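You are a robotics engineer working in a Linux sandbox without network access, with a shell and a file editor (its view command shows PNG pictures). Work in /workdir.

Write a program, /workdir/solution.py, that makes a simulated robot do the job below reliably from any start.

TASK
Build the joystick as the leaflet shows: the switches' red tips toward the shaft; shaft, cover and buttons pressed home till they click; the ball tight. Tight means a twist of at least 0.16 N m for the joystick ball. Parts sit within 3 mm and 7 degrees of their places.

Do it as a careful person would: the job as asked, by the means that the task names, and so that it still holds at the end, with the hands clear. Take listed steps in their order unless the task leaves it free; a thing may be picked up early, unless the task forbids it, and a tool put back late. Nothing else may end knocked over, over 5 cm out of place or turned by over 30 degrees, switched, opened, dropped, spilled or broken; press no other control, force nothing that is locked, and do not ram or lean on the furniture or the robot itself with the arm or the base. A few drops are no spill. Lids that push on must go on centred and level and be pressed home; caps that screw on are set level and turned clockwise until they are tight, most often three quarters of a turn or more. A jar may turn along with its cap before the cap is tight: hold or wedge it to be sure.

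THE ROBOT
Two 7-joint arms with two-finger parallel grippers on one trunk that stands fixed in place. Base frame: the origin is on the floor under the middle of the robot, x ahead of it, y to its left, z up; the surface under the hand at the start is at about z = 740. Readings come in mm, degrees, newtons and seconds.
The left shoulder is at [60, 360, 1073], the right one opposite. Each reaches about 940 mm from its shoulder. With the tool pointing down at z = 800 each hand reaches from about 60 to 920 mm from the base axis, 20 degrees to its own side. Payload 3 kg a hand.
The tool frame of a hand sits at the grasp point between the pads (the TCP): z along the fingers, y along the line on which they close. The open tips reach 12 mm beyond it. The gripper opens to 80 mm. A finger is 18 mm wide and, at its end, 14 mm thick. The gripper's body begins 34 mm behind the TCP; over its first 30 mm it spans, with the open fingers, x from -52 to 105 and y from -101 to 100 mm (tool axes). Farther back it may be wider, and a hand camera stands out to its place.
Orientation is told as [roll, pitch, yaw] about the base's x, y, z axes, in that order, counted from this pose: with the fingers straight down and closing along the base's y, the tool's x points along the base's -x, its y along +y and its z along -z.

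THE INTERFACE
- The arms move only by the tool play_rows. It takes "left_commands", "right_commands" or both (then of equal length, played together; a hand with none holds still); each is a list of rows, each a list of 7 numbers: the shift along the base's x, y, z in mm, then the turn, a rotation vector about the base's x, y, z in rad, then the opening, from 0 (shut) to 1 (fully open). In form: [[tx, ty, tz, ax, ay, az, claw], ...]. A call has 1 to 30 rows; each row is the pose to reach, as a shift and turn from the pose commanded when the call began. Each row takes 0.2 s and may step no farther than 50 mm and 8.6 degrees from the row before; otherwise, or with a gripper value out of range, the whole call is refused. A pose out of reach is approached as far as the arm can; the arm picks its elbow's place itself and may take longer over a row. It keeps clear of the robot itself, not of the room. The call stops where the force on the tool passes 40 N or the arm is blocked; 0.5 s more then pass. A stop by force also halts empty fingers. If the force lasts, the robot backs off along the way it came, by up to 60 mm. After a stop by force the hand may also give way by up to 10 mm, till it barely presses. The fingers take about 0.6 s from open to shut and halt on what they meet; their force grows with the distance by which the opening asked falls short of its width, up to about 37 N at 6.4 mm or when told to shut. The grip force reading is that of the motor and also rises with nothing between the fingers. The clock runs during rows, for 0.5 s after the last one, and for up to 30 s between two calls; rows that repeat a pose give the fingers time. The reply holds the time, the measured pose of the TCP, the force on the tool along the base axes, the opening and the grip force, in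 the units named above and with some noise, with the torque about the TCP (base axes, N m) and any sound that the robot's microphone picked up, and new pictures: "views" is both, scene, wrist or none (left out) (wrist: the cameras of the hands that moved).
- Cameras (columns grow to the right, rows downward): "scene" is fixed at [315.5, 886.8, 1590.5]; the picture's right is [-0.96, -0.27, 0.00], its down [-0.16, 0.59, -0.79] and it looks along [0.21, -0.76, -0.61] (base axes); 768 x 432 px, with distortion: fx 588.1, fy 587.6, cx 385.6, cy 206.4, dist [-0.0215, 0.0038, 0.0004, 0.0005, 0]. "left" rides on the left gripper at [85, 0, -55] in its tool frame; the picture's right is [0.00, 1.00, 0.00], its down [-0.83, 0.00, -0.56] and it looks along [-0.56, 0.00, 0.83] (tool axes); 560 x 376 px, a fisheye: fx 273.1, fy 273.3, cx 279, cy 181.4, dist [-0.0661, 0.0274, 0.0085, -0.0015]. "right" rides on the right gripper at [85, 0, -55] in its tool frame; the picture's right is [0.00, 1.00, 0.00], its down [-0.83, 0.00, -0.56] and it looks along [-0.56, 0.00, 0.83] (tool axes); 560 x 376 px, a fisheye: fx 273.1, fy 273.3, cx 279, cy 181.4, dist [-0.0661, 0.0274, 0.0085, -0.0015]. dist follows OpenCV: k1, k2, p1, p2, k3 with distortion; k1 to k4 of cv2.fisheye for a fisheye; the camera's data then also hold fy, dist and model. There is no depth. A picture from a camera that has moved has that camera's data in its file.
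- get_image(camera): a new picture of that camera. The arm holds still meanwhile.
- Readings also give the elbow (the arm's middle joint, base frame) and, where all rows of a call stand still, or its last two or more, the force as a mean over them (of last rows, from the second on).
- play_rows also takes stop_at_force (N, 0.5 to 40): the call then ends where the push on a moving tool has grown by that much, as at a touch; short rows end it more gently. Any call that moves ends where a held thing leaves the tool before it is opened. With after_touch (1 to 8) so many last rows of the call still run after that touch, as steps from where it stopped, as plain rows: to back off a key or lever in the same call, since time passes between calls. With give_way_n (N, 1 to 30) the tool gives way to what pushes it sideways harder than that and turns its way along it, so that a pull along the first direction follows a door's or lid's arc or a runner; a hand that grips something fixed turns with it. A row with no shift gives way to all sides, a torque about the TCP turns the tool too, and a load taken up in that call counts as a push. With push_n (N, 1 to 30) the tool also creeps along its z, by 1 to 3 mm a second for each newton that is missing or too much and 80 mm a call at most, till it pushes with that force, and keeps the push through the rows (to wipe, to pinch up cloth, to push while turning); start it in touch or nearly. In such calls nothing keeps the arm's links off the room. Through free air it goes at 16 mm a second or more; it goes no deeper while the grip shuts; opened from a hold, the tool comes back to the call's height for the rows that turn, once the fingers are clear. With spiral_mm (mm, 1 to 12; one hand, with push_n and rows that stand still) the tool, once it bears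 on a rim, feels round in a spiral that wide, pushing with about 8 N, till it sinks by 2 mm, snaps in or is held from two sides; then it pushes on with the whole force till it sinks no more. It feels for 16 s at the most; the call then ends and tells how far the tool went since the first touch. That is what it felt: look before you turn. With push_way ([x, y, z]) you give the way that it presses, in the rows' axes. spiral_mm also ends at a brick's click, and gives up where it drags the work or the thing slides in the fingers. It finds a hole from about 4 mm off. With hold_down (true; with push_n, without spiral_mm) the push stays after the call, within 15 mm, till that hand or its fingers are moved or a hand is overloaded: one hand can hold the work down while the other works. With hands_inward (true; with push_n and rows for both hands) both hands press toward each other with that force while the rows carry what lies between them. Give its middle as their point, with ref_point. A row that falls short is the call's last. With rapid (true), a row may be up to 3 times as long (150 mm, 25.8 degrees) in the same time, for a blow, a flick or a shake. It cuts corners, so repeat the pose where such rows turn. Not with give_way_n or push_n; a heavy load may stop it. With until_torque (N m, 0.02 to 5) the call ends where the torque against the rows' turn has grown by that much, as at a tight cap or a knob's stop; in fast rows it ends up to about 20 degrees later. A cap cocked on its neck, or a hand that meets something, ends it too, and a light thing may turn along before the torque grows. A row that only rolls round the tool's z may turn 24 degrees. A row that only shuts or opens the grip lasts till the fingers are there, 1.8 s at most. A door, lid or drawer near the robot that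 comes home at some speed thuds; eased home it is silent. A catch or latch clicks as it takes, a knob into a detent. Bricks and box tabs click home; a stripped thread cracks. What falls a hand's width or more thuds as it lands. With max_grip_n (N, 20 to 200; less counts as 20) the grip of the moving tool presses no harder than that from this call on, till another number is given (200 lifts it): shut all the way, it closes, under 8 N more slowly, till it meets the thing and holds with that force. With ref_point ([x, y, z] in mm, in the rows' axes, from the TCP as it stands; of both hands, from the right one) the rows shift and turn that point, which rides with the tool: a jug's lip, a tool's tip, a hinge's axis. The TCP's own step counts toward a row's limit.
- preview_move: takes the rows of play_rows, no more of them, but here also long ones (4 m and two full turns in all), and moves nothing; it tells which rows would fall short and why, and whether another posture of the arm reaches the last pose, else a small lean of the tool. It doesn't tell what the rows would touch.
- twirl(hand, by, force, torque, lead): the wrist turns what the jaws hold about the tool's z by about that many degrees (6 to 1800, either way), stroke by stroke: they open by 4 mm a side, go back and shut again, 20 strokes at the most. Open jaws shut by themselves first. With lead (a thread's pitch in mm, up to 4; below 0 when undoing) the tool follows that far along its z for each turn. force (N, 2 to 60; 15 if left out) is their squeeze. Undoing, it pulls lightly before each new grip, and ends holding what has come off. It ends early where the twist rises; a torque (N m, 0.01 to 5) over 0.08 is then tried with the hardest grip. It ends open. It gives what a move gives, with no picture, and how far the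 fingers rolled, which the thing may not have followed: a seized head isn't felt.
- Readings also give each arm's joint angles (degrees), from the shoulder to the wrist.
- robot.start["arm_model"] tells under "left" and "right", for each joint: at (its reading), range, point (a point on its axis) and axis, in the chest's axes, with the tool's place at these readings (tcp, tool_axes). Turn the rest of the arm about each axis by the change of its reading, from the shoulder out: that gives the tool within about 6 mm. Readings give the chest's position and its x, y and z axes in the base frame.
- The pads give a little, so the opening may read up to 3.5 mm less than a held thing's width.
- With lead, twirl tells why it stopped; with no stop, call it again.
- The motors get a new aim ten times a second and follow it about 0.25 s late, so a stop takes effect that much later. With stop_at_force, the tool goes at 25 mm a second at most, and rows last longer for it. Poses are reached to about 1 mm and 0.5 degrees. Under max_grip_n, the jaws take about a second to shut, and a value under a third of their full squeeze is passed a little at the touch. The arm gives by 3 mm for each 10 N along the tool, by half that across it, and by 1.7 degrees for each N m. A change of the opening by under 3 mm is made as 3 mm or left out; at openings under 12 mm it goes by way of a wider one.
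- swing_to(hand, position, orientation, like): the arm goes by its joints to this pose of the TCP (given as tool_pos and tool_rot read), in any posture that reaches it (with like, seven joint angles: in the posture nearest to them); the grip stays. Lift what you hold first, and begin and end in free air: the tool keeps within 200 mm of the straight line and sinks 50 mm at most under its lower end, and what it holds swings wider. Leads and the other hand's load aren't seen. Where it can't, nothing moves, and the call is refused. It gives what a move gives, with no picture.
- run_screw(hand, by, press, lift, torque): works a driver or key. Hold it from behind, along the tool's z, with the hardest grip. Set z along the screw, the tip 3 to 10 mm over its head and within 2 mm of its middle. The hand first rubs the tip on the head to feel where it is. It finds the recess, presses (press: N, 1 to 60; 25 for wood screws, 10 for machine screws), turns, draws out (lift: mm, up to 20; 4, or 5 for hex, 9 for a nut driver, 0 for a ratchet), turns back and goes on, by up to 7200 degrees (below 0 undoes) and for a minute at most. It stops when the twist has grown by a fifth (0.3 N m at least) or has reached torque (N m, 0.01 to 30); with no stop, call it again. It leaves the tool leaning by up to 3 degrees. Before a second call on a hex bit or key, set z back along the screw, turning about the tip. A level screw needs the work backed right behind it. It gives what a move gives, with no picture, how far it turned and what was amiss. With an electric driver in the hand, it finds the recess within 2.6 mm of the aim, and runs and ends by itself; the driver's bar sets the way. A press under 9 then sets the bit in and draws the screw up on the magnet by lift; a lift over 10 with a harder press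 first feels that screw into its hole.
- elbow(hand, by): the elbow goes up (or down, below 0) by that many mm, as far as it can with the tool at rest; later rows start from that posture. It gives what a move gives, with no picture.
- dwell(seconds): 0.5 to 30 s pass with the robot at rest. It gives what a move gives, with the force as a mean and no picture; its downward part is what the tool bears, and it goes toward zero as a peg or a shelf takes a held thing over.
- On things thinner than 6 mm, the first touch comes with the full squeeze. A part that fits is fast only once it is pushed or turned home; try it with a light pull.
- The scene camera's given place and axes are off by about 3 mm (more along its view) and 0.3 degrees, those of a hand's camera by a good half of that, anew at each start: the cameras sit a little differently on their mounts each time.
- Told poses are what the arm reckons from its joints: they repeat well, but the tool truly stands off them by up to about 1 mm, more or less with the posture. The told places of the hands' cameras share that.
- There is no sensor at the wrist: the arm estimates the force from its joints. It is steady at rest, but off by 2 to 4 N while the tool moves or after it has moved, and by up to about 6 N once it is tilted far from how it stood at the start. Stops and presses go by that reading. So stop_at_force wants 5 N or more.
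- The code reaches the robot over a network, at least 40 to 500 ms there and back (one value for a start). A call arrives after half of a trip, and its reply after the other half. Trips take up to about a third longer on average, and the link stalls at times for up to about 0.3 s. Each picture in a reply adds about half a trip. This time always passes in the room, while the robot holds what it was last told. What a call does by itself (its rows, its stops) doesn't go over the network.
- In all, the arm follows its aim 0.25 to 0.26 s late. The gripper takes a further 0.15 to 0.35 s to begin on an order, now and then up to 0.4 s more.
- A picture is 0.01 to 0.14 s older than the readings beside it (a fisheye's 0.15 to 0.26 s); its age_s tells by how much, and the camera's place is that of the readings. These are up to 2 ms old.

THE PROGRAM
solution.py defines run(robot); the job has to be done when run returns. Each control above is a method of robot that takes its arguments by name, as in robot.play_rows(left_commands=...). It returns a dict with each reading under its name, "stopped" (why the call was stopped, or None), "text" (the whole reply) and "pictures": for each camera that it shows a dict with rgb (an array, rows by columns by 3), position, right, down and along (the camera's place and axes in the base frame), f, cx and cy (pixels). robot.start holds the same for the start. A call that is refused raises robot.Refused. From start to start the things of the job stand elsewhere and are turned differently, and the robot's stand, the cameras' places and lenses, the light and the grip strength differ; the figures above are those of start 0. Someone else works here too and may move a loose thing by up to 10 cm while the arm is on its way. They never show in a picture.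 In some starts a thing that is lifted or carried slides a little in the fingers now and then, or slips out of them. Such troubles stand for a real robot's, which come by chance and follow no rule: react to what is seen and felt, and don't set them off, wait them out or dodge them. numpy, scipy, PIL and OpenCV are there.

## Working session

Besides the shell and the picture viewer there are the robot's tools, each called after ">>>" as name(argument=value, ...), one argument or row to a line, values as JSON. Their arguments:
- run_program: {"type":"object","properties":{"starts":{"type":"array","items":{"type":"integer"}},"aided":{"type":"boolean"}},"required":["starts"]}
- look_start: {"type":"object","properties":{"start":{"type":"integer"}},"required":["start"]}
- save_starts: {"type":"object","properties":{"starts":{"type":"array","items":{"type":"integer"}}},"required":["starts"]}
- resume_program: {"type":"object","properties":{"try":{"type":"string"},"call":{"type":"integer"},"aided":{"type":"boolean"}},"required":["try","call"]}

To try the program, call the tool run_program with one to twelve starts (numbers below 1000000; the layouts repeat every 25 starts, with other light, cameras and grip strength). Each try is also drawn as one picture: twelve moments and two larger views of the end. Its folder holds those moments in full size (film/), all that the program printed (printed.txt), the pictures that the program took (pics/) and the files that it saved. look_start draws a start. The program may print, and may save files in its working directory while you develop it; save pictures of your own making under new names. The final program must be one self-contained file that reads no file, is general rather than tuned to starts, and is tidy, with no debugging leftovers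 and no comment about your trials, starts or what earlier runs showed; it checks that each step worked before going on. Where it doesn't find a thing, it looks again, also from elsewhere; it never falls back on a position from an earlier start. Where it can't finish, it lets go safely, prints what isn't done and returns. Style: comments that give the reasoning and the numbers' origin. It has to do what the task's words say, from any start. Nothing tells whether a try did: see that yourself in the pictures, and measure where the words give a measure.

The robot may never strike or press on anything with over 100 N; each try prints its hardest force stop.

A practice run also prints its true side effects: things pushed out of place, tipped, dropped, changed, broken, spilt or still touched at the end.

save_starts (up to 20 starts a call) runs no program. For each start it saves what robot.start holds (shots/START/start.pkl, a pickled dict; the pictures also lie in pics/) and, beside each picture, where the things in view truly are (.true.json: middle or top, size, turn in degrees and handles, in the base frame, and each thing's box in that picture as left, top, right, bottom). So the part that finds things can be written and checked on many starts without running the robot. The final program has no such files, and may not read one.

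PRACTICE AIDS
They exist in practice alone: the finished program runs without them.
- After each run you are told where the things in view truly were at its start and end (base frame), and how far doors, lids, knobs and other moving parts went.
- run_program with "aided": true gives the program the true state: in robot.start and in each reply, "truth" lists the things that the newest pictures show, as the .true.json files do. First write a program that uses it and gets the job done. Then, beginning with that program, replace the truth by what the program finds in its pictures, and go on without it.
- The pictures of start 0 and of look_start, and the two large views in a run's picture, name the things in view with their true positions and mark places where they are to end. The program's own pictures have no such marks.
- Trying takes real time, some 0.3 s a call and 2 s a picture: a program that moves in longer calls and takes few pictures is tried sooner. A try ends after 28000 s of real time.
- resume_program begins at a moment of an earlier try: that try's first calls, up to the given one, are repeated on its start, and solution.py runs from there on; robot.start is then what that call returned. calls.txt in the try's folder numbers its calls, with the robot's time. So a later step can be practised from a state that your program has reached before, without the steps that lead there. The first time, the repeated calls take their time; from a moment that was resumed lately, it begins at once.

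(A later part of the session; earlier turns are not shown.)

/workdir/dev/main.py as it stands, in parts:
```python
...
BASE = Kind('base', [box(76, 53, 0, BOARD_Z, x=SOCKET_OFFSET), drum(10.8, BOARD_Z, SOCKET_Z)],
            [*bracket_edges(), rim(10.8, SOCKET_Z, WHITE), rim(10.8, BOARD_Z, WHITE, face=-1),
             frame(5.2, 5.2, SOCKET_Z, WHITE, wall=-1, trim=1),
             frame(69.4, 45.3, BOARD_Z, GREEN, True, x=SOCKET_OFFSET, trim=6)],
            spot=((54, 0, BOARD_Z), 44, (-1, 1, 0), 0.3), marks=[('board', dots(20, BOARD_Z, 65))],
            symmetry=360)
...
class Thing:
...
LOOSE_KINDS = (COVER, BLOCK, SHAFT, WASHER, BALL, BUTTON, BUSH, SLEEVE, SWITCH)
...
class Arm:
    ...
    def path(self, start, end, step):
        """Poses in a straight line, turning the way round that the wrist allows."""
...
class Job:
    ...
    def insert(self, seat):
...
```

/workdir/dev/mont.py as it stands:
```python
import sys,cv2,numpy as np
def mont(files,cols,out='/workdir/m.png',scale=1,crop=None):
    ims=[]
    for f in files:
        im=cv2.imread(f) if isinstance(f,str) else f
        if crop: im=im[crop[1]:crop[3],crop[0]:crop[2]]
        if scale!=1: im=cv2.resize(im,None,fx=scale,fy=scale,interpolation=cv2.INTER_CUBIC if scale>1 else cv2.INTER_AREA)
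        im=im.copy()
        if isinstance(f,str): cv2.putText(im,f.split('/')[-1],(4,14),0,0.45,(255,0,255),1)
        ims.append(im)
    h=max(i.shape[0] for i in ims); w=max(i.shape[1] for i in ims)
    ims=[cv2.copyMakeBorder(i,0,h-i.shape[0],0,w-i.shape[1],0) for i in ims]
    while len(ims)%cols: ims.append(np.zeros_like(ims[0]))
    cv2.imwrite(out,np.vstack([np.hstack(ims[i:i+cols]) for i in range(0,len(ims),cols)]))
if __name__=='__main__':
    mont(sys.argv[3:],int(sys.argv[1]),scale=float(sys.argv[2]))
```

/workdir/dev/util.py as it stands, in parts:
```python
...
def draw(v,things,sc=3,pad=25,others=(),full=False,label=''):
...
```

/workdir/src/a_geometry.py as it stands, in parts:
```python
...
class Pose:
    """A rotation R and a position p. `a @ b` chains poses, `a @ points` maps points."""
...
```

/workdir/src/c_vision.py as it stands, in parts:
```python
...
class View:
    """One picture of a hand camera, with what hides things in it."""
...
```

```bash
cd /workdir; cat src/e_arm.py src/f_bench.py src/g_planning.py
```

```text
# -------------------------------------------------------------------------------- the arms

DOWN = np.diag([-1.0, 1.0, -1.0])  # the tool's axes at roll = pitch = yaw = 0
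CAMERA = np.array([85.0, 0.0, -55.0])  # its place in the tool frame
WIDE = 80.0  # the gripper's full opening
ROW_TURN = 8.0  # a row may turn by 8.6 degrees


class Trouble(Exception):
    """A step did not go as planned."""


def facing(yaw, lean=0):
    """A tool orientation. At yaw 0 the camera is on the robot's side of the fingers; a lean
    turns the fingers toward the camera's side."""
    return turn(Z, yaw) @ turn(Y, lean) @ DOWN


def swing_and_yaw(R):
    """Splits a tool orientation into a yaw and the swing (a rotation vector) that follows it."""
    axis = np.cross(-Z, R[:, 2])
    swing = unit(axis) * np.arctan2(np.linalg.norm(axis), -R[2, 2])
    return swing, bearing((Rotation.from_rotvec(-swing).as_matrix() @ R @ DOWN)[:, 0])


class Arm:
    """One arm. Rows count from the pose last commanded, so that pose is kept as `aim`."""

    def __init__(self, robot, side):
        self.robot, self.side = robot, side
        self.sign = 1 if side == 'left' else -1
        self.shoulder = np.array([60.0, 360.0 * self.sign, 1073.0])
        self.mid_roll = -45 if side == 'left' else 37  # 45 by the arm model; 8 less when tucked in
        self.mount = Pose()  # how the camera sits off its told place
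        self.held = None  # the part in the fingers, with its pose in the tool frame
        self.clicks = 0  # how many have been heard so far
        self.parking = Pose(facing(0), (340, 400 * self.sign, 1055))
        self.note(robot.start)
        self.aim, self.opening = self.tool, WIDE

    def note(self, reply):
        self.reply = reply
        angles = reply[self.side + '_tool_rot']
        self.tool = Pose(Rotation.from_euler('xyz', angles, degrees=True).as_matrix() @ DOWN,
                         reply[self.side + '_tool_pos'])
        self.width = reply[self.side + '_width']
        self.clicks += any(word in line for line in reply['text'].splitlines()
                           if line.startswith('heard') for word in ('snap', 'click'))

    def wrist_roll(self, pose):
        """About how far the last joint is from the middle of its range of 2 x 164 degrees."""
        return wrap(swing_and_yaw(pose.R)[1] - bearing(pose.p - self.shoulder) - self.mid_roll)

    def spare_reach(self, pose):
        """How much farther the arm could stretch. By the arm model the wrist's joints cross
        207 mm behind the TCP and 88 mm to the side, and 719 mm from the shoulder at most."""
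        wrist = (pose @ (0, 0, -207) - self.shoulder) @ pose.R
        return 719 - np.hypot(np.hypot(wrist[0], wrist[1]) - 88, wrist[2])

    def reaches(self, pose):
        return self.spare_reach(pose) > 4 and abs(self.wrist_roll(pose)) < 157

    def within_reach(self, pose):
        """The pose, drawn toward the shoulder as far as is needed."""
        while self.spare_reach(pose) < 8:
            pose = pose + 5 * unit((self.shoulder - pose.p) * (1, 1, 0))
        return pose

    def path(self, start, end, step):
        """Poses in a straight line, turning the way round that the wrist allows."""
        (swing0, yaw0), (swing1, yaw1) = swing_and_yaw(start.R), swing_and_yaw(end.R)
        roll = (self.wrist_roll(end) - self.wrist_roll(start)
                + bearing(end.p - self.shoulder) - bearing(start.p - self.shoulder))
        spin = np.hypot(roll, np.degrees(np.linalg.norm(swing1 - swing0)))
        n = int(max(1, np.ceil(np.linalg.norm(end.p - start.p) / step), np.ceil(spin / ROW_TURN)))
        # Half steps at both ends keep the hand from jerking what it carries.
        shares = np.r_[0.5, np.arange(1, n), n - 0.5, n] / n if n > 1 else [1.0]
        return [Pose(Rotation.from_rotvec(swing0 + t * (swing1 - swing0)).as_matrix()
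                     @ facing(yaw0 + t * roll), start.p + t * (end.p - start.p)) for t in shares]

    def rows(self, poses):
        return {self.side + '_commands': [np.r_[self.aim.step_to(pose), self.opening / WIDE].tolist()
                                          for pose in poses]}

    def play(self, poses, **options):
        """Runs through the poses. Returns False if the call was stopped on the way."""
        for first in range(0, len(poses), 30):
            self.note(self.robot.play_rows(**self.rows(poses[first:first + 30]), views='none',
                                           **options))
            self.aim = poses[first:first + 30][-1]
            if self.reply['stopped']:
                if 'leant on' in self.reply['text']:
                    self.note(self.robot.elbow(hand=self.side, by=100))
                self.aim = self.tool
                return False
        return True

    def move(self, pose):
        """A straight move through free air."""
        if np.allclose(pose.p, self.aim.p, atol=0.2) and np.allclose(pose.R, self.aim.R, atol=0.002):
            return
        for _ in range(2):
            if not self.play(self.path(self.aim, pose, 20 if self.held else 45)):
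                raise Trouble(f'the {self.side} arm was stopped: {self.reply["stopped"]}')
            if np.linalg.norm(self.tool.p - pose.p) < 2.5:
                # After a stop the commanded pose is known only roughly. In free air the hand
                # scatters about it by half a millimetre, so a running mean finds it again.
                self.aim = self.aim.stepped(0.2 * self.aim.step_to(self.tool), self.aim.p)
                return
            self.aim = self.tool
        raise Trouble(f'the {self.side} arm falls short of {pose.p.round()}')

    def lower(self, goal, force=8, step=3):
        """Goes down to the goal, or till it meets this force. Returns whether it did meet it."""
        start = self.aim
        if self.play(self.path(start, goal, step), stop_at_force=force):
            return False
        share = (start.p[2] - self.tool.p[2]) / (start.p[2] - goal.p[2])
        self.aim = Pose(goal.R, start.p + share * (goal.p - start.p))
        return True

    def press(self, force):
        """Presses down with this force, and eases off. The arm gives by about 0.5 mm a newton."""
        if not self.lower(self.aim + Z * -(8 + 0.5 * force), force, step=1):
            self.play([self.aim + Z * (self.tool.p[2] - self.aim.p[2])])

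    def swing(self, pose, joints):
        """Takes up the posture nearest to these joint angles."""
        angles = Rotation.from_matrix(pose.R @ DOWN).as_euler('xyz', degrees=True)
        self.note(self.robot.swing_to(hand=self.side, position=pose.p.tolist(),
                                      orientation=angles.tolist(), like=list(joints)))
        self.aim = self.tool if self.reply['stopped'] else pose

    def set_opening(self, opening):
        if opening != self.opening:
            self.opening = opening
            self.play([self.aim] * 3)

    def look(self):
        picture = self.robot.get_image(camera=self.side)['pictures'][self.side]
        return View(picture, self.mount, self.tool, self.width, self.held)


# ---------------------------------------------------------------------------- the workplace

MARGINS = (2, 4, 7, 11)  # free room round the hand, from barely enough to ample


def disc(radius):
    return np.uint8(np.hypot(*np.ogrid[-radius:radius + 1, -radius:radius + 1]) <= radius + 0.3)


@lru_cache
def hand_skin(opening, pitch):
    solids = hand_solids(opening)
    return np.vstack([s.skin(pitch) for s in solids[:6]] + [s.skin(max(pitch, 6)) for s in solids[6:]])


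class Bench:
    """The parts that were found, and a map, 1 mm a cell, of how high everything else stands."""
    SIZE = (780, 1120)

    def __init__(self, base):
        self.base = base
        self.things = [base]
        self.table = base.pose.p[2]
        self.corner = base.middle[:2] - (330, 560)
        self.clutter = np.zeros(self.SIZE, np.float32)
        self.mat = np.zeros(self.SIZE, bool)

    def loose(self, kind):
        return [thing for thing in self.things if thing.kind is kind and not thing.seated]

    def cells(self, points):
        cells = np.clip(points[..., :2] - self.corner, 0, np.array(self.SIZE) - 1).astype(int)
        return cells[..., 0], cells[..., 1]

    def move_base(self, pose):
        """What has been built so far goes along with the base."""
        change = pose @ self.base.pose.inverse
        for thing in self.things:
            if thing.seated:
                thing.pose = change @ thing.pose

    def map_clutter(self, views):
        """Whatever has neither the mat's colour nor the table's, and is no known part, is in the
        way. Pictures don't tell how high it is, so the map assumes the worst that is likely."""
        xs, ys = (c + np.arange(0, n, TopView.CELL) for c, n in zip(self.corner, self.SIZE))
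        seen = bare = mat = 0
        for view in views:
            top = TopView(view, self.table, xs, ys, self.things)
            clear = top.seen & (top.rgb.max(-1) < 250)  # glare takes the colour away
            seen = seen + clear
            bare = bare + (clear & view.has_colour(top.rgb, 'mat', 'wood'))
            mat = mat + (clear & view.has_colour(top.rgb, 'mat'))
        mat = ndimage.binary_opening(ndimage.binary_closing(2 * mat > seen, disc(8)), disc(12))
        clutter = ndimage.binary_opening(bare < 0.5 * seen, disc(3))
        # The leaflet is a wide thing behind the base. Some of its pictures have the table's
        # colour, so fewer views suffice to show it. It leans back by 35 degrees: it rises by
        # 1.45 mm for each mm behind its foot.
        paper = ndimage.binary_opening(bare < 0.7 * seen, disc(2))
        paper[xs < self.base.middle[0] + 60] = False
        labels, _ = ndimage.label(ndimage.binary_dilation(paper, disc(3)))
        paper &= np.isin(labels, [n + 1 for n, (_, across) in enumerate(ndimage.find_objects(labels))
                                  if (across.stop - across.start) * TopView.CELL > 200])
        behind = np.cumsum(np.maximum.accumulate(paper, 0), 0) * TopView.CELL
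        # Other things lie flat, and what hides the table all along the mat's side is a wall.
        heights = np.maximum(np.minimum(1.45 * behind, 290), 24 * clutter)
        heights[:, clutter[mat.any(1)].mean(0) > 0.85] = 290
        cell = np.ones((int(TopView.CELL),) * 2, bool)
        self.clutter, self.mat = np.kron(heights, cell).astype(np.float32), np.kron(mat, cell)


class Obstacles:
    """The heights that a hand has to stay above, for each of the margins."""

    def __init__(self, bench, without=()):
        self.bench = bench
        heights = bench.clutter.copy()
        for thing in bench.things:
            if thing not in without:
                points = thing.pose @ thing.kind.skin
                np.maximum.at(heights, bench.cells(points), points[:, 2] - bench.table)
        self.heights = []
        for margin in MARGINS:
            grown = cv2.dilate(heights, disc(margin))
            self.heights.append(bench.table + np.where(grown > 0, grown + 1 + margin / 3, 1))

    def rise(self, points, level=-1):
        """By how much the points would have to rise to keep that margin."""
        return np.max(self.heights[level][self.bench.cells(points)] - points[..., 2])

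    def room(self, points):
        """How many of the margins the points keep."""
        return next((n for n in range(len(MARGINS)) if self.rise(points, n) > 0), len(MARGINS))

    def hand_room(self, tool, *openings):
        return self.room(tool @ np.vstack([hand_skin(opening, 3) for opening in openings]))


# -------------------------------------------------------------------------------- planning

EVERY_15, EVERY_30 = tuple(range(0, 360, 15)), tuple(range(0, 360, 30))
LEANS = (0, 10, -10, 20, -20, 30, 40)  # leaning the hand adds up to 130 mm to its reach


@dataclass
class Grip:
    """How a kind of part is taken. The finger tips end 12 mm below the TCP."""
    height: float  # of the TCP over the part's origin
    width: float  # what the opening reads then: 1 to 2 mm less than the part's size
    opening: float  # on the way down
    turns: tuple = EVERY_15  # of the hand against the part
    floor: float = 2  # the tips stay this far above the part's origin
    lean: float = 0  # the most with which the part can still be seated


GRIPS = {
    # By its ends, and above the walls of the pockets, which are 3.6 mm high.
    SWITCH: Grip(17.5, 26.9, 42, (90, 270)),
    SHAFT: Grip(32, 8.4, 26, lean=20),
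    BUSH: Grip(18.5, 18.0, 36),
    # By its collar, which has twelve flats.
    COVER: Grip(51, 38.6, 58, EVERY_30, floor=COVER_Z + 1.5, lean=10),
    # By its flange, so that the tips stay above the cover.
    BUTTON: Grip(32.5, 27.4, 44),
    # By its rim, where that stands out over the ridge of the block.
    WASHER: Grip(10.5, 33.0, 43, floor=-6, lean=30),
    SLEEVE: Grip(17, 14.0, 30),
    BALL: Grip(18.5, 33.3, 50),
}
# A switch that lies too close to something to be taken by its ends is moved by its sides.
SIDE_GRIP = Grip(15, 18.0, 34, (0, 180))


@dataclass(eq=False)
class Seat:
    """A part's place in the finished joystick, in the base's frame."""
    name: str
    kind: Kind
    pose: Pose
    entry: float  # from this far above its place the part is guided by a pocket, hole or the shaft
    turns: tuple = EVERY_15  # with which it fits
    short: float = 0  # it is let go this far above its place, and slides home
    clicks: bool = False


SHAFT_TOP = SOCKET_Z + 58
COVER_SEAT = 8.5
# In the order of the leaflet. Each switch is turned so that its red tip points at the shaft.
SEATS = [
    *[Seat(f'switch {n + 1}', SWITCH, upright(yaw=90 * n) @ upright(POCKET_R, 0, BOARD_Z, 90),
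           BRACKET_Z - BOARD_Z, (0,)) for n in range(4)],
    Seat('shaft', SHAFT, upright(z=SOCKET_Z), 6.5, (0, 90, 180, 270), short=1.5, clicks=True),
    # The gripper's body would meet the shaft's top before the bush is down.
    Seat('bush', BUSH, upright(z=25.3), SHAFT_TOP - 25.3, short=5),
    Seat('cover', COVER, upright(z=COVER_SEAT), SHAFT_TOP - COVER_SEAT - COVER_Z + 4, (0,), short=1.5, clicks=True),
    *[Seat(f'button {n + 1}', BUTTON, upright(*hole, COVER_SEAT + COVER_Z - 18.5), 18.5, short=5, clicks=True)
      for n, hole in enumerate(HOLES)],
    # The finger tips reach below the washer and meet the collar first.
    Seat('washer', WASHER, upright(z=COVER_SEAT + COLLAR_Z), SHAFT_TOP - COVER_SEAT - COLLAR_Z, short=6),
    Seat('sleeve', SLEEVE, upright(z=COVER_SEAT + COLLAR_Z + 3), SHAFT_TOP - COVER_SEAT - COLLAR_Z - 3,
         short=1),
    # The ball is set on the end of the thread, and goes 6 mm farther down as it is screwed on.
    Seat('ball', BALL, upright(z=SHAFT_TOP - 1.3), 1.3),
]


@dataclass
class Grasp:
    arm: Arm
    thing: Thing
    grip: Grip
    hand: Pose  # the tool's pose in the part's frame
    lean: float
    merit: float
    turn: float = None  # with which the part then goes into its seat


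def comfort(arm, tool):
    """Highest where the arm is neither stretched out nor near the end of its wrist's roll."""
    return min(arm.spare_reach(tool), 40) / 40 - max(abs(arm.wrist_roll(tool)) - 110, 0) / 50


def grasps(bench, arm, thing, grip):
    """The ways in which this arm can take the part where it lies, the best first."""
    obstacles, found = Obstacles(bench, [thing]), []
    for lean in LEANS:
        tips = 12 * np.cos(np.radians(lean)) + 9.5 * abs(np.sin(np.radians(lean)))
        for yaw in grip.turns:
            hand = Pose(facing(yaw, lean), Z * max(grip.height, grip.floor + tips))
            tool = thing.pose @ hand
            # The map leaves the part out, but the camera must not come down on it or the table.
            if arm.reaches(tool) and (hand @ (114, 0, -42))[2] > max(grip.floor, 0) + 10:
                room = obstacles.hand_room(tool, grip.opening, grip.width)
                if room:
                    found.append(Grasp(arm, thing, grip, hand, abs(lean),
                                       2 * np.sqrt(room) + comfort(arm, tool) - abs(lean) / 10))
    return sorted(found, key=lambda grasp: -grasp.merit)


def release_opening(grip):
    return grip.width + 9


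def best_turn(bench, obstacles, arm, seat, held, start):
    """The turn with which the part is best put into its seat, or None if there is no room."""
    grip, options = GRIPS[seat.kind], []
    for angle in seat.turns:
        tool = bench.base.pose @ seat.pose @ upright(z=seat.short + 3, yaw=angle) @ held.inverse
        if arm.reaches(tool):
            room = obstacles.hand_room(tool, release_opening(grip), grip.width)
            effort = abs(arm.wrist_roll(tool) - arm.wrist_roll(start)) / 300
            if room:
                options.append((2 * np.sqrt(room) + comfort(arm, tool) - effort, angle))
    return max(options)[1] if options else None


def direct_grasp(bench, arm, thing, seat):
    """The best grasp with which the part can be taken and seated in one go, or None."""
    grip, obstacles = GRIPS[thing.kind], Obstacles(bench, [thing])
    for grasp in grasps(bench, arm, thing, grip):
        if grasp.lean <= grip.lean:
            grasp.turn = best_turn(bench, obstacles, arm, seat, grasp.hand.inverse, thing.pose @ grasp.hand)
            if grasp.turn is not None:
                return grasp
    return None


def free_place(bench, arm, thing, held, grip, taker):
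    """A pose on the mat at which this arm can put the part down, and from which `taker` can
    take it with its hand upright. Places near where it lies come first."""
    obstacles, kind = Obstacles(bench, [thing]), thing.kind
    blocked = (obstacles.heights[0] > bench.table + 2) | ~bench.mat
    free = cv2.distanceTransform(np.uint8(~blocked), cv2.DIST_L2, 3)
    foot = kind.skin[kind.skin[:, 2] == kind.skin[:, 2].min()]
    final, options = GRIPS[kind], []
    for cell in np.argwhere(free[::15, ::15] > 25) * 15:
        for yaw in EVERY_30:
            pose = upright(*(bench.corner + cell), bench.table, yaw)
            tool = pose @ held.inverse
            retake = Pose(facing(0), pose.p + Z * final.height)
            if arm.reaches(tool) and taker.spare_reach(retake) > 20:
                gap = free[bench.cells(pose @ foot)].min()
                if gap > 8:
                    options.append((min(gap, 45) / 10 + comfort(arm, tool)
                                    - apart(pose.p, thing.pose.p) / 150, pose))
    for _, pose in sorted(options, key=lambda option: -option[0])[:300]:
        if obstacles.hand_room(pose @ held.inverse, release_opening(grip)) > 2:
            retakes = (pose @ Pose(facing(yaw), Z * final.height) for yaw in final.turns)
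            if any(taker.reaches(tool) and obstacles.hand_room(tool, final.opening) > 2
                   for tool in retakes):
                return pose
    return None


def carried_points(arm):
    points = hand_skin(round(arm.width), 8)
    return np.vstack([points, arm.held.pose @ arm.held.kind.skin[::3]]) if arm.held else points


def clear_above(bench, arm, tool):
    """The pose, raised as far as it takes to be well clear of everything."""
    return tool + Z * max(0, Obstacles(bench).rise(tool @ carried_points(arm)) + 8)


def route(bench, arm, goal):
    """Way points to the goal: up, across and down, no higher than need be. Where turning on the
    way would swing the hand over something tall, it turns before, after, or over the base."""
    obstacles, start, points, options = Obstacles(bench), arm.aim, carried_points(arm), []
    for via in (None, start.p, goal.p, bench.base.middle):
        stops = [start, goal] if via is None else [start, Pose(start.R, via), Pose(goal.R, via), goal]
        stops = [Pose(stop.R, (*stop.p[:2], goal.p[2])) for stop in stops]
        if all(arm.reaches(stop) for stop in stops[1:-1]):
            swept = [pose @ points for a, b in zip(stops, stops[1:]) for pose in arm.path(a, b, 15)]
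            z = max(goal.p[2] + obstacles.rise(np.array(swept)) + 8, bench.table + 30)
            options.append((max(z, goal.p[2]) + 40 * (via is not None), z, stops))
    _, z, stops = min(options, key=lambda option: option[0])
    heights = [max(z, start.p[2])] + [max(z, goal.p[2])] * (len(stops) - 1)
    return [Pose(stop.R, (*stop.p[:2], h)) for stop, h in zip(stops, heights)] + [goal]
```

```bash
cd /workdir; cat dev/tail.py; cat dev/util.py; cat runs/020_start1/log.txt | tail -50
```

```text
# ---- debugging tail
import builtins, pickle, time, traceback
_f = open('log.txt', 'w'); _views = []; _state = {'clock': 0}
def print(*a):
    builtins.print(*a, file=_f, flush=True)
def _s(a):
    if isinstance(a, Thing): return f'{a.kind.name}({a.pose.p[0]:.1f},{a.pose.p[1]:.1f},{a.pose.p[2]:.1f} y{a.pose.yaw:.1f} t{a.pose.tilt:.1f} s{a.score:.2f})'
    if isinstance(a, np.ndarray): return str(a.round(2).tolist())
    if isinstance(a, (float, np.floating)): return f'{a:.2f}'
    return str(a)
def trace(tag, *a):
    if len(a) >= 2 and isinstance(a[0], Thing) and isinstance(a[1], Thing):
        ax = a[2] if len(a) > 2 else np.eye(3)
        d = a[1].pose.step_to(a[0].pose); d[:3] = a[0].middle - a[1].middle
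        print(f' {_state["clock"]:.0f} v{len(_views)-1} {tag}', _s(a[0]), 'd', _s(d[:3] @ ax), _s(np.degrees(d[3:] @ ax).round(1)))
        if _views: _views[-1][-1].append((tag, a[0].kind.name, a[0].pose.R, a[0].pose.p, a[0].score))
    else: print(f' {_state["clock"]:.0f} v{len(_views)-1} {tag}', *map(_s, a))
class _Spy:
    def __init__(s, robot): s.r = robot; s.n = 0; s.start = robot.start; s.Refused = robot.Refused
    def __getattr__(s, name):
        def call(**k):
            r = getattr(s.r, name)(**k); s.n += 1
            _state['clock'] = r.get('clock', _state['clock'])
            extra = [l for l in r['text'].split('\n') if l.startswith(('heard', 'fingers', 'strokes'))]
            if name != 'get_image':
                side = k.get('hand') or ('left' if 'left_commands' in k else 'right')
                builtins.print(s.n, name, side[0], r.get('clock'), r.get(side + '_tool_pos'), r.get(side + '_tool_rot'), r.get(side + '_width'), r.get(side + '_contact_force'), r.get(side + '_moment'), 'E', r.get(side + '_elbow'), r.get(side + '_joint angles'), {a: b for a, b in k.items() if 'commands' not in a and a != 'views'}, r['stopped'], extra, file=_c, flush=True)
                if extra or (r['stopped'] and 'changed by as much' not in r['stopped']): print(f'   #{s.n}', name, (r['stopped'] or '')[:150], *extra)
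            elif r.get('truth'): _state['truth'] = r['truth']
            return r
        return call
_c = open('calls.log', 'w')
_look = Arm.look
def _look2(self):
    picture = self.robot.get_image(camera=self.side)['pictures'][self.side]
    _views.append((self.robot.n, picture, (self.mount.R, self.mount.p), (self.tool.R, self.tool.p), self.width, _state.get('truth'), []))
    return View(picture, self.mount, self.tool, self.width, self.held)
Arm.look = _look2
_install = Job.install
def _install2(self, seat):
    print(f'== {seat.name} #{self.robot.n} t={_state["clock"]:.0f}')
    b = self.bench
    _state.setdefault('saves', {})[self.robot.n] = dict(seat=seat.name, table=b.table, corner=b.corner, clutter=b.clutter[::2, ::2].astype(np.float16), mat=b.mat[::2, ::2], things=[(t.kind.name, t.pose.R, t.pose.p, t.seated) for t in b.things], mount=(self.right.mount.R, self.right.mount.p))
    try: _install(self, seat)
    except Trouble as e:
        print('SKIP', e)
        if self.right.held or self.left.held or seat.kind in (SHAFT, COVER): raise
Job.install = _install2
_run = run
def run(robot):
    t0 = time.time()
    try: _run(_Spy(robot))
    except Exception: print(traceback.format_exc())
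    print(f'clock {_state["clock"]:.0f} real {time.time() - t0:.0f} cpu {time.process_time():.0f}')
    pickle.dump((_views, _state.get('saves')), open('views.pkl', 'wb'))
    builtins.print(''.join(open('log.txt').readlines()[-2:]))
import sys,pickle,json; sys.path.insert(0,'/workdir/dev')
from main import *
from mont import mont
CAMPOSE=Pose(np.array([[0,1,0],[-0.827,0,-0.562],[-0.562,0,0.827]]).T,(85,0,-55))
u_,_,v_=np.linalg.svd(CAMPOSE.R); CAMPOSE.R=u_@v_
def mkview(p,mount=Pose(),w=80):
    v=View(p,mount,None,w); v.tool=v.told@CAMPOSE.inverse; return v
def draw(v,things,sc=3,pad=25,others=(),full=False,label=''):
    uvs=[];oks=[]
    for t in things:
        P,uv,n,tn=v.outline(t.kind,t.pose); s=v.shows(P,others); uvs.append(uv); oks.append(s)
    uv=np.vstack(uvs) if uvs else np.zeros((0,2)); ok=np.concatenate(oks) if oks else []
    if full: lo=np.array([0,0]); hi=np.array([560,376])
    else: lo=np.clip(uv.min(0)-pad,0,(540,356)).astype(int); hi=np.clip(uv.max(0)+pad,(20,20),(560,376)).astype(int)
    im=cv2.resize(v.rgb[lo[1]:hi[1],lo[0]:hi[0],::-1].astype(np.uint8),None,fx=sc,fy=sc,interpolation=cv2.INTER_CUBIC)
    for u,o in zip(uv,ok): cv2.circle(im,tuple(np.round((u-lo+0.5)*sc-0.5).astype(int).tolist()),1 if sc>1.5 else 0,(255,255,0) if o else (255,0,255),-1)
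    if label: cv2.putText(im,label,(3,12),0,0.4,(255,255,255))
    return im
def ps(t): return f'{t.kind.name} ({t.pose.p[0]:.2f},{t.pose.p[1]:.2f},{t.pose.p[2]:.2f}) yaw {t.pose.yaw:.1f} tilt {t.pose.tilt:.1f} s={t.score:.2f}'
NAMES={'micro switch':SWITCH,'centring bush':BUSH,'dust washer':WASHER,'shaft sleeve':SLEEVE,'joystick shaft':SHAFT,'joystick cover':COVER,'fire button':BUTTON,'joystick ball':BALL,'joystick base':BASE,'parts block':BLOCK}
def truths(ts):
    d={}
    for t in ts:
        if t['name'] in NAMES:
            k=NAMES[t['name']]; R=turn(Z,t['yaw']); p=np.array(t['centre'])-R@k.middle
            d[(k.name,tuple(t['centre']))]=Thing(k,Pose(R,p))
    return list(d.values())
def loadsurvey(d):
    log=pickle.load(open(d+'/log.pkl','rb'))
    V={n:View(p,Pose(),Pose(R,t),w) for n,p,R,t,w,_ in log}
    return V,truths([t for l in log for t in l[5]])
import glob
SURV=['runs/012_start1']+sorted(glob.glob('runs/013_*'))
== switch 1 #33 t=84
 94 v12 base base(630.3,-206.2,740.2 y-90.0 t0.0 s0.79) d [-0.07, -0.14, 0.0] [0.0, 0.0, 0.1]
 100 v13 again switch(756.1,-389.2,740.2 y109.7 t0.0 s0.94) d [-0.03, 1.2, 0.0] [0.0, 0.0, -0.0]
 102 v14 again switch(756.1,-389.3,740.2 y109.6 t0.0 s0.68) d [-0.01, -0.04, 0.0] [0.0, 0.0, -0.1]
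 107 v15 held switch(756.6,-389.4,741.5 y109.1 t0.3 s0.79) d [0.46, 0.11, 1.32] [-0.0, -0.1, -0.4]
 114 v16 base base(630.4,-206.4,740.2 y-90.1 t0.0 s0.79) d [0.01, -0.28, 0.0] [0.0, 0.0, -0.1]
 114 v16 held switch(630.8,-233.8,767.7 y-0.7 t0.3 s0.76) d [0.55, 0.24, 0.88] [-0.0, -0.3, -0.6]
 117 v16 gap [0.15, -0.07, -0.1]
 121 v17 base base(630.7,-205.9,740.2 y-90.0 t0.0 s0.83) d [0.29, 0.56, 0.0] [0.0, 0.0, 0.0]
 121 v17 seated switch(631.1,-233.0,755.2 y0.1 t0.0 s0.87) d [0.44, 0.08, 0.0] [0.0, 0.0, 0.1]
== switch 2 #56 t=121
 132 v18 base base(629.7,-206.0,740.2 y-90.0 t0.0 s0.82) d [-0.9, -0.16, 0.0] [0.0, 0.0, 0.1]
 138 v19 again switch(458.4,-179.2,740.2 y7.9 t0.0 s0.88) d [1.07, 1.61, 0.0] [0.0, 0.0, -0.6]
 140 v20 again switch(458.3,-179.4,740.2 y7.9 t0.0 s0.82) d [-0.08, -0.11, 0.0] [0.0, 0.0, 0.0]
 144 v21 held switch(458.9,-178.6,741.3 y7.7 t1.1 s0.00) d [0.56, -0.09, 1.17] [0.0, -1.0, -0.2]
 151 v22 base base(629.8,-206.1,740.2 y-90.1 t0.0 s0.71) d [-0.0, -0.01, 0.0] [0.0, 0.0, -0.1]
 151 v22 held switch(657.2,-206.0,766.8 y89.8 t2.7 s0.69) d [-0.06, -0.04, -0.61] [-0.0, 2.6, -0.1]
 154 v22 gap [0.28, 0.08, 2.1]
 156 v22 gap [0.28, 0.08, 2.1]
   #76 play_rows stopped in row 3 (right hand): it sank and bears again, or is held from two sides; the commanded pose is now the measured one
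 162 v22 gap [-0.62, -1.72, 2.3]
 166 v23 base base(629.1,-207.9,740.2 y-89.9 t0.0 s0.82) d [-0.56, -1.87, 0.0] [0.0, 0.0, 0.1]
 169 v24 base base(629.1,-208.0,740.2 y-90.0 t0.0 s0.73) d [-0.1, -0.05, 0.0] [0.0, 0.0, -0.1]
 169 v24 held switch(655.9,-207.4,767.4 y90.1 t3.1 s0.57) d [-0.08, -0.02, 0.69] [0.0, -3.1, 0.0]
 173 v24 gap [-0.04, 0.36, 2.3]
 176 v24 gap [-0.04, 0.26, 2.2]
 178 v24 gap [-0.44, 0.26, 2.2]
   #89 play_rows stopped in row 3 (right hand): it sank and bears again, or is held from two sides; the commanded pose is now the measured one
 183 v24 gap [-0.64, -2.04, 2.1]
 187 v25 base base(628.4,-210.2,740.2 y-89.7 t0.0 s0.83) d [-0.55, -2.19, 0.0] [0.0, 0.0, 0.3]
 190 v26 base base(628.4,-210.1,740.2 y-89.9 t0.0 s0.72) d [-0.12, 0.09, 0.0] [0.0, 0.0, -0.2]
 190 v26 held switch(655.3,-210.0,767.9 y91.0 t4.0 s0.48) d [-0.36, 0.18, 0.69] [-0.0, -4.0, 0.5]
 194 v26 gap [0.08, 0.01, 2.0]
 195 v26 gap [0.08, -0.09, 2.1]
   #100 play_rows stopped in row 3 (right hand): it sank and bears again, or is held from two sides; the commanded pose is now the measured one
 202 v26 gap [-3.32, -2.39, 2.2]
 205 v27 base base(625.5,-212.3,740.2 y-89.5 t0.0 s0.78) d [-2.76, -2.19, 0.0] [0.0, 0.0, 0.3]
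switch 2: the switch 2 does not go in
SKIP the switch 2 does not go in
Stopped: the switch 2 does not go in. Not done: switch 2, switch 3, switch 4, shaft, bush, cover, button 1, button 2, washer, sleeve, ball
clock 205 real 253 cpu 27
```

```bash
cd /workdir; sed -n 40,100p runs/020_start1/calls.log | cut -c1-230; ls runs/020_start1; cat runs/020_start1/printed.txt | tail -30 | cut -c1-400
```

```text
58 swing_to r 127.3 [600.3, -249.9, 949.7] [0.0, 0.1, 44.9] 35.7 [-0.2, 0.2, -0.4] [0.08, -0.05, 0.05] E [186.2, -306.0, 1368.9] [40.5, 11.0, -29.4, 125.4, 7.5, 45.3, -38.6] {'hand': 'right', 'position': [600.0, -250.0, 950.0], 'o
59 play_rows r 132.2 [612.7, -206.1, 832.6] [0.2, 0.1, -179.9] 35.7 [-1.2, -1.2, 1.1] [0.32, -0.07, -0.03] E [261.9, -295.2, 1320.9] [19.3, 25.9, -3.6, 122.1, 2.5, 32.0, -166.1] {} None []
61 play_rows r 136.1 [450.6, -136.4, 832.6] [-0.3, 0.0, 98.2] 35.7 [-0.3, -1.3, 0.9] [0.21, -0.07, -0.1] E [174.0, -271.0, 1365.9] [46.9, 12.0, -15.6, 146.9, 8.3, 21.5, -74.3] {} None []
63 play_rows r 138.0 [450.6, -136.3, 832.7] [-0.3, 0.0, 98.3] 41.7 [-0.5, -1.5, 0.8] [0.2, -0.1, -0.12] E [174.0, -271.0, 1365.9] [46.8, 12.0, -15.6, 146.9, 8.4, 21.6, -74.5] {} None []
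64 play_rows r 139.6 [458.3, -179.3, 788.0] [-0.2, -0.1, 97.9] 41.7 [-0.9, -1.0, 0.2] [0.23, 0.0, -0.11] E [207.0, -257.0, 1345.9] [41.0, 18.8, -13.2, 147.6, 17.2, 14.4, -86.0] {} None []
66 play_rows r 142.7 [458.1, -179.7, 758.0] [-0.2, 0.0, 97.9] 41.7 [0.7, -1.1, -0.3] [0.14, 0.02, 0.06] E [230.0, -246.1, 1328.1] [37.3, 24.2, -8.9, 146.0, 20.1, 10.4, -88.4] {'stop_at_force': 8} None []
67 play_rows r 144.4 [458.8, -179.3, 758.0] [-0.2, 0.0, 97.9] 26.7 [0.1, -1.5, 0.0] [0.19, 0.02, 0.0] E [230.0, -245.9, 1326.9] [37.3, 24.3, -8.9, 145.8, 20.0, 10.6, -88.3] {} None []
69 play_rows r 146.4 [458.4, -179.5, 795.8] [0.3, 0.0, 97.9] 26.7 [0.2, -0.9, -1.0] [0.17, -0.01, -0.06] E [202.0, -262.1, 1351.0] [41.1, 17.4, -13.8, 147.7, 15.2, 16.2, -84.6] {} None []
70 play_rows r 149.9 [657.2, -206.3, 795.3] [0.0, 0.0, 180.0] 26.7 [-0.7, -0.4, 1.1] [0.17, 0.02, -0.14] E [303.8, -298.2, 1281.0] [14.3, 35.8, 0.1, 111.6, -0.2, 32.6, -165.4] {} None []
71 play_rows r 150.8 [656.9, -206.0, 785.1] [0.0, 0.1, 179.9] 26.7 [-0.2, -0.7, 0.9] [0.1, 0.01, -0.12] E [308.1, -297.0, 1275.0] [14.3, 37.1, 0.2, 111.2, -0.3, 31.7, -165.2] {} None []
73 play_rows r 152.2 [656.5, -205.9, 779.4] [0.0, 0.0, 179.9] 26.7 [-0.2, -1.6, 0.4] [0.27, -0.03, -0.18] E [311.0, -296.0, 1272.1] [14.2, 37.8, 0.3, 111.0, -0.4, 31.2, -165.2] {} None []
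74 play_rows r 154.2 [657.2, -206.0, 775.1] [0.0, 0.0, 179.9] 26.7 [-0.7, -1.5, 0.4] [0.29, -0.06, -0.11] E [313.0, -296.0, 1269.9] [14.1, 38.4, 0.4, 110.8, -0.6, 30.9, -165.1] {'stop_at_force': 8} stopped in row 6 (right hand): t
75 play_rows r 156.0 [657.2, -206.0, 775.1] [0.0, 0.0, 179.9] 26.7 [-0.7, -1.7, 0.2] [0.29, -0.08, -0.11] E [313.1, -295.9, 1269.0] [14.0, 38.4, 0.5, 110.8, -0.7, 30.8, -165.0] {'stop_at_force': 8} stopped in row 5 (right hand): t
76 play_rows r 162.5 [656.3, -207.8, 775.3] [-0.3, 0.4, -179.4] 26.7 [-1.0, -2.3, 1.5] [0.06, -0.05, -0.17] E [313.0, -300.0, 1271.0] [12.9, 38.1, 1.4, 111.4, -1.3, 30.1, -165.4] {'push_n': 10, 'spiral_mm': 2.5, 'push_way': [0, 0,
77 play_rows r 163.4 [656.7, -207.4, 785.9] [-0.4, 0.4, -179.4] 26.7 [0.5, -1.6, -0.8] [0.26, 0.02, -0.26] E [309.0, -302.1, 1277.1] [12.7, 36.8, 1.6, 111.8, -1.3, 30.9, -165.5] {} None []
78 play_rows r 164.5 [656.7, -207.6, 795.7] [-0.4, 0.4, -179.4] 26.7 [-1.0, -0.5, -0.3] [0.27, -0.21, -0.15] E [304.0, -303.0, 1282.1] [12.5, 35.5, 1.7, 112.1, -1.4, 31.8, -165.5] {} None []
79 play_rows r 166.2 [611.6, -206.1, 811.0] [-0.2, 0.0, -179.9] 26.7 [-0.3, -0.7, -0.1] [0.22, 0.04, -0.01] E [277.1, -306.0, 1311.0] [13.1, 28.5, 2.4, 121.9, -1.8, 29.6, -163.4] {} None []
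81 play_rows r 168.4 [656.3, -207.8, 795.6] [-0.3, 0.0, -179.9] 26.7 [0.3, -0.8, 0.4] [0.11, -0.05, 0.07] E [304.9, -304.9, 1282.0] [11.7, 35.7, 2.5, 111.8, -2.3, 32.5, -164.4] {} None []
82 play_rows r 169.3 [656.1, -207.5, 784.6] [-0.2, 0.0, -179.9] 26.7 [-0.7, -0.3, 0.4] [0.01, -0.09, -0.08] E [309.9, -304.0, 1276.2] [11.7, 37.0, 2.6, 111.4, -2.5, 31.5, -164.2] {} None []
84 play_rows r 170.7 [656.3, -207.8, 779.4] [0.1, 0.1, -179.9] 26.7 [-0.6, 0.5, -0.4] [-0.05, -0.14, 0.07] E [311.0, -299.0, 1272.9] [13.4, 37.7, 0.9, 111.3, -1.4, 31.0, -164.8] {} None []
85 play_rows r 172.8 [656.2, -207.6, 775.3] [0.1, 0.1, -179.9] 26.7 [-0.9, -0.1, 0.9] [0.07, -0.21, 0.04] E [313.0, -298.9, 1270.0] [13.3, 38.2, 1.0, 111.1, -1.5, 30.6, -164.7] {'stop_at_force': 8} stopped in row 7 (right hand): t
86 play_rows r 173.7 [656.0, -207.8, 777.9] [0.1, 0.1, -179.9] 26.7 [-0.4, -0.5, 0.7] [0.07, -0.17, 0.05] E [312.1, -298.9, 1272.1] [13.3, 37.9, 1.1, 111.2, -1.6, 30.9, -164.7] {} None []
87 play_rows r 175.8 [656.2, -207.7, 775.2] [0.1, 0.1, -179.9] 26.7 [-0.5, -1.1, 0.3] [0.15, -0.13, 0.03] E [312.9, -298.8, 1270.0] [13.1, 38.2, 1.2, 111.1, -1.7, 30.6, -164.6] {'stop_at_force': 8} stopped in row 7 (right hand): t
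88 play_rows r 177.6 [655.8, -207.7, 775.2] [0.1, 0.1, -179.9] 26.7 [-0.4, -1.1, 0.7] [0.13, -0.07, 0.02] E [312.9, -298.8, 1270.0] [13.1, 38.2, 1.3, 111.2, -1.8, 30.6, -164.5] {'stop_at_force': 8} stopped in row 5 (right hand): t
89 play_rows r 183.4 [655.6, -210.0, 775.1] [-0.2, 0.5, -179.6] 26.7 [-1.0, -0.6, 0.8] [-0.05, -0.1, 0.06] E [313.2, -303.1, 1270.9] [12.2, 38.0, 1.9, 111.8, -2.3, 29.7, -164.8] {'push_n': 10, 'spiral_mm': 2.5, 'push_way': [0, 0, 
90 play_rows r 184.3 [655.3, -209.7, 785.7] [-0.2, 0.6, -179.5] 26.7 [-0.9, -1.3, -0.1] [0.15, -0.12, -0.05] E [308.0, -304.0, 1277.9] [11.9, 36.5, 2.2, 112.3, -2.3, 30.6, -164.8] {} None []
91 play_rows r 185.4 [655.3, -209.9, 795.2] [-0.2, 0.5, -179.5] 26.7 [0.4, -1.3, -0.3] [0.12, 0.01, -0.03] E [304.0, -305.9, 1282.9] [11.8, 35.3, 2.3, 112.6, -2.4, 31.5, -164.8] {} None []
92 play_rows r 187.1 [610.9, -207.0, 812.6] [-0.1, 0.1, -180.0] 26.7 [-0.4, -2.3, -0.7] [0.3, -0.05, -0.17] E [276.1, -308.0, 1311.9] [12.4, 28.2, 3.0, 122.2, -2.8, 29.6, -162.6] {} None []
94 play_rows r 189.3 [656.0, -210.0, 795.7] [0.0, 0.0, -179.4] 26.7 [-0.8, -1.1, -0.1] [0.15, -0.03, -0.16] E [304.9, -308.0, 1281.9] [10.9, 35.6, 3.2, 111.9, -3.4, 32.6, -164.2] {} None []
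95 play_rows r 190.2 [655.3, -209.8, 785.1] [0.0, 0.0, -179.5] 26.7 [-0.5, -1.4, 0.7] [0.17, -0.06, -0.11] E [310.1, -307.0, 1276.0] [10.9, 36.9, 3.2, 111.7, -3.6, 31.5, -164.0] {} None []
97 play_rows r 191.6 [655.4, -210.4, 779.2] [0.0, 0.0, 180.0] 26.7 [0.0, -1.5, 0.0] [0.18, -0.05, -0.1] E [312.0, -302.9, 1273.1] [12.2, 37.5, 1.8, 111.5, -2.1, 31.0, -164.5] {} None []
98 play_rows r 193.6 [655.6, -210.0, 775.0] [0.0, 0.0, -180.0] 26.7 [-0.5, -1.0, 0.5] [0.21, -0.05, -0.15] E [314.0, -302.9, 1271.1] [12.1, 38.1, 1.9, 111.3, -2.3, 30.6, -164.4] {'stop_at_force': 8} stopped in row 6 (right hand): 
99 play_rows r 195.4 [655.6, -210.1, 775.1] [0.0, 0.0, -180.0] 26.7 [-0.4, -1.0, 0.1] [0.21, -0.06, -0.15] E [314.0, -302.9, 1271.1] [12.1, 38.1, 2.0, 111.3, -2.4, 30.6, -164.3] {'stop_at_force': 8} stopped in row 5 (right hand): 
100 play_rows r 201.5 [652.2, -212.4, 775.2] [-0.2, 0.7, -179.5] 26.7 [0.2, -1.2, 0.6] [0.27, -0.18, -0.18] E [312.0, -305.9, 1274.0] [11.3, 37.5, 2.6, 112.8, -3.2, 29.0, -164.4] {'push_n': 10, 'spiral_mm': 2.5, 'push_way': [0, 0,
101 play_rows r 202.4 [652.0, -212.2, 786.4] [-0.2, 0.7, -179.5] 26.7 [-0.4, -1.5, -1.9] [0.24, -0.23, -0.16] E [307.1, -307.9, 1280.1] [11.1, 36.0, 2.8, 113.3, -3.2, 30.1, -164.4] {} None []
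102 play_rows r 203.5 [651.6, -212.4, 795.5] [-0.2, 0.7, -179.5] 26.7 [0.2, 0.0, -1.4] [0.15, -0.13, -0.22] E [302.9, -309.0, 1285.0] [10.9, 34.8, 3.0, 113.6, -3.2, 30.9, -164.4] {} None []
103 play_rows r 205.2 [610.9, -210.4, 812.0] [0.0, 0.0, 180.0] 26.7 [-0.2, -1.4, 0.0] [0.25, -0.11, -0.02] E [277.0, -311.0, 1312.2] [11.3, 28.2, 3.6, 122.3, -3.5, 29.5, -162.4] {} None []
calls.log
calls.txt
film
film.png
log.txt
pics
printed.txt
solution.py
views.pkl
Stopped: the switch 2 does not go in. Not done: switch 2, switch 3, switch 4, shaft, bush, cover, button 1, button 2, washer, sleeve, ball
clock 205 real 253 cpu 27
```

```bash
cd /workdir; cat > dev/vw.py <<'EOF'
"""usage: vw.py rundir out.png sc n1 n2 ... : draws the fits of the given views"""
import sys; sys.path.insert(0,'/workdir/dev')
from util import *
def loadviews(d):
    views,saves=pickle.load(open(d+'/views.pkl','rb'))
    out=[]
    for n,p,m,t,w,tr,fits in views:
        v=View(p,Pose(*m),Pose(*t),w); v.n=n; v.truth=tr; v.fits=fits; out.append(v)
    return out,saves
KINDS={k.name:k for k in (*LOOSE_KINDS,BASE)}
if __name__=='__main__':
    V,_=loadviews(sys.argv[1]); ims=[]
    for a in sys.argv[4:]:
        full=a.endswith('f'); i=int(a.rstrip('f')); v=V[i]
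        th=[Thing(KINDS[f[1]],Pose(f[2],f[3])) for f in v.fits if f[1] in KINDS]
        ims.append(draw(v,th,float(sys.argv[3]) if not full else 1,full=full or not th,label=f'v{i}'))
    cv2.imwrite(sys.argv[2],mont(ims) if 0 else np.hstack([np.pad(im,((0,max(i.shape[0] for i in ims)-im.shape[0]),(0,4),(0,0))) for im in ims]))
EOF
cat dev/mont.py; python dev/vw.py runs/020_start1 m.png 2.5 21 22 23
```

```text
import sys,cv2,numpy as np
def mont(files,cols,out='/workdir/m.png',scale=1,crop=None):
    ims=[]
    for f in files:
        im=cv2.imread(f) if isinstance(f,str) else f
        if crop: im=im[crop[1]:crop[3],crop[0]:crop[2]]
        if scale!=1: im=cv2.resize(im,None,fx=scale,fy=scale,interpolation=cv2.INTER_CUBIC if scale>1 else cv2.INTER_AREA)
        im=im.copy()
        if isinstance(f,str): cv2.putText(im,f.split('/')[-1],(4,14),0,0.45,(255,0,255),1)
        ims.append(im)
    h=max(i.shape[0] for i in ims); w=max(i.shape[1] for i in ims)
    ims=[cv2.copyMakeBorder(i,0,h-i.shape[0],0,w-i.shape[1],0) for i in ims]
    while len(ims)%cols: ims.append(np.zeros_like(ims[0]))
    cv2.imwrite(out,np.vstack([np.hstack(ims[i:i+cols]) for i in range(0,len(ims),cols)]))
if __name__=='__main__':
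    mont(sys.argv[3:],int(sys.argv[1]),scale=float(sys.argv[2]))
```

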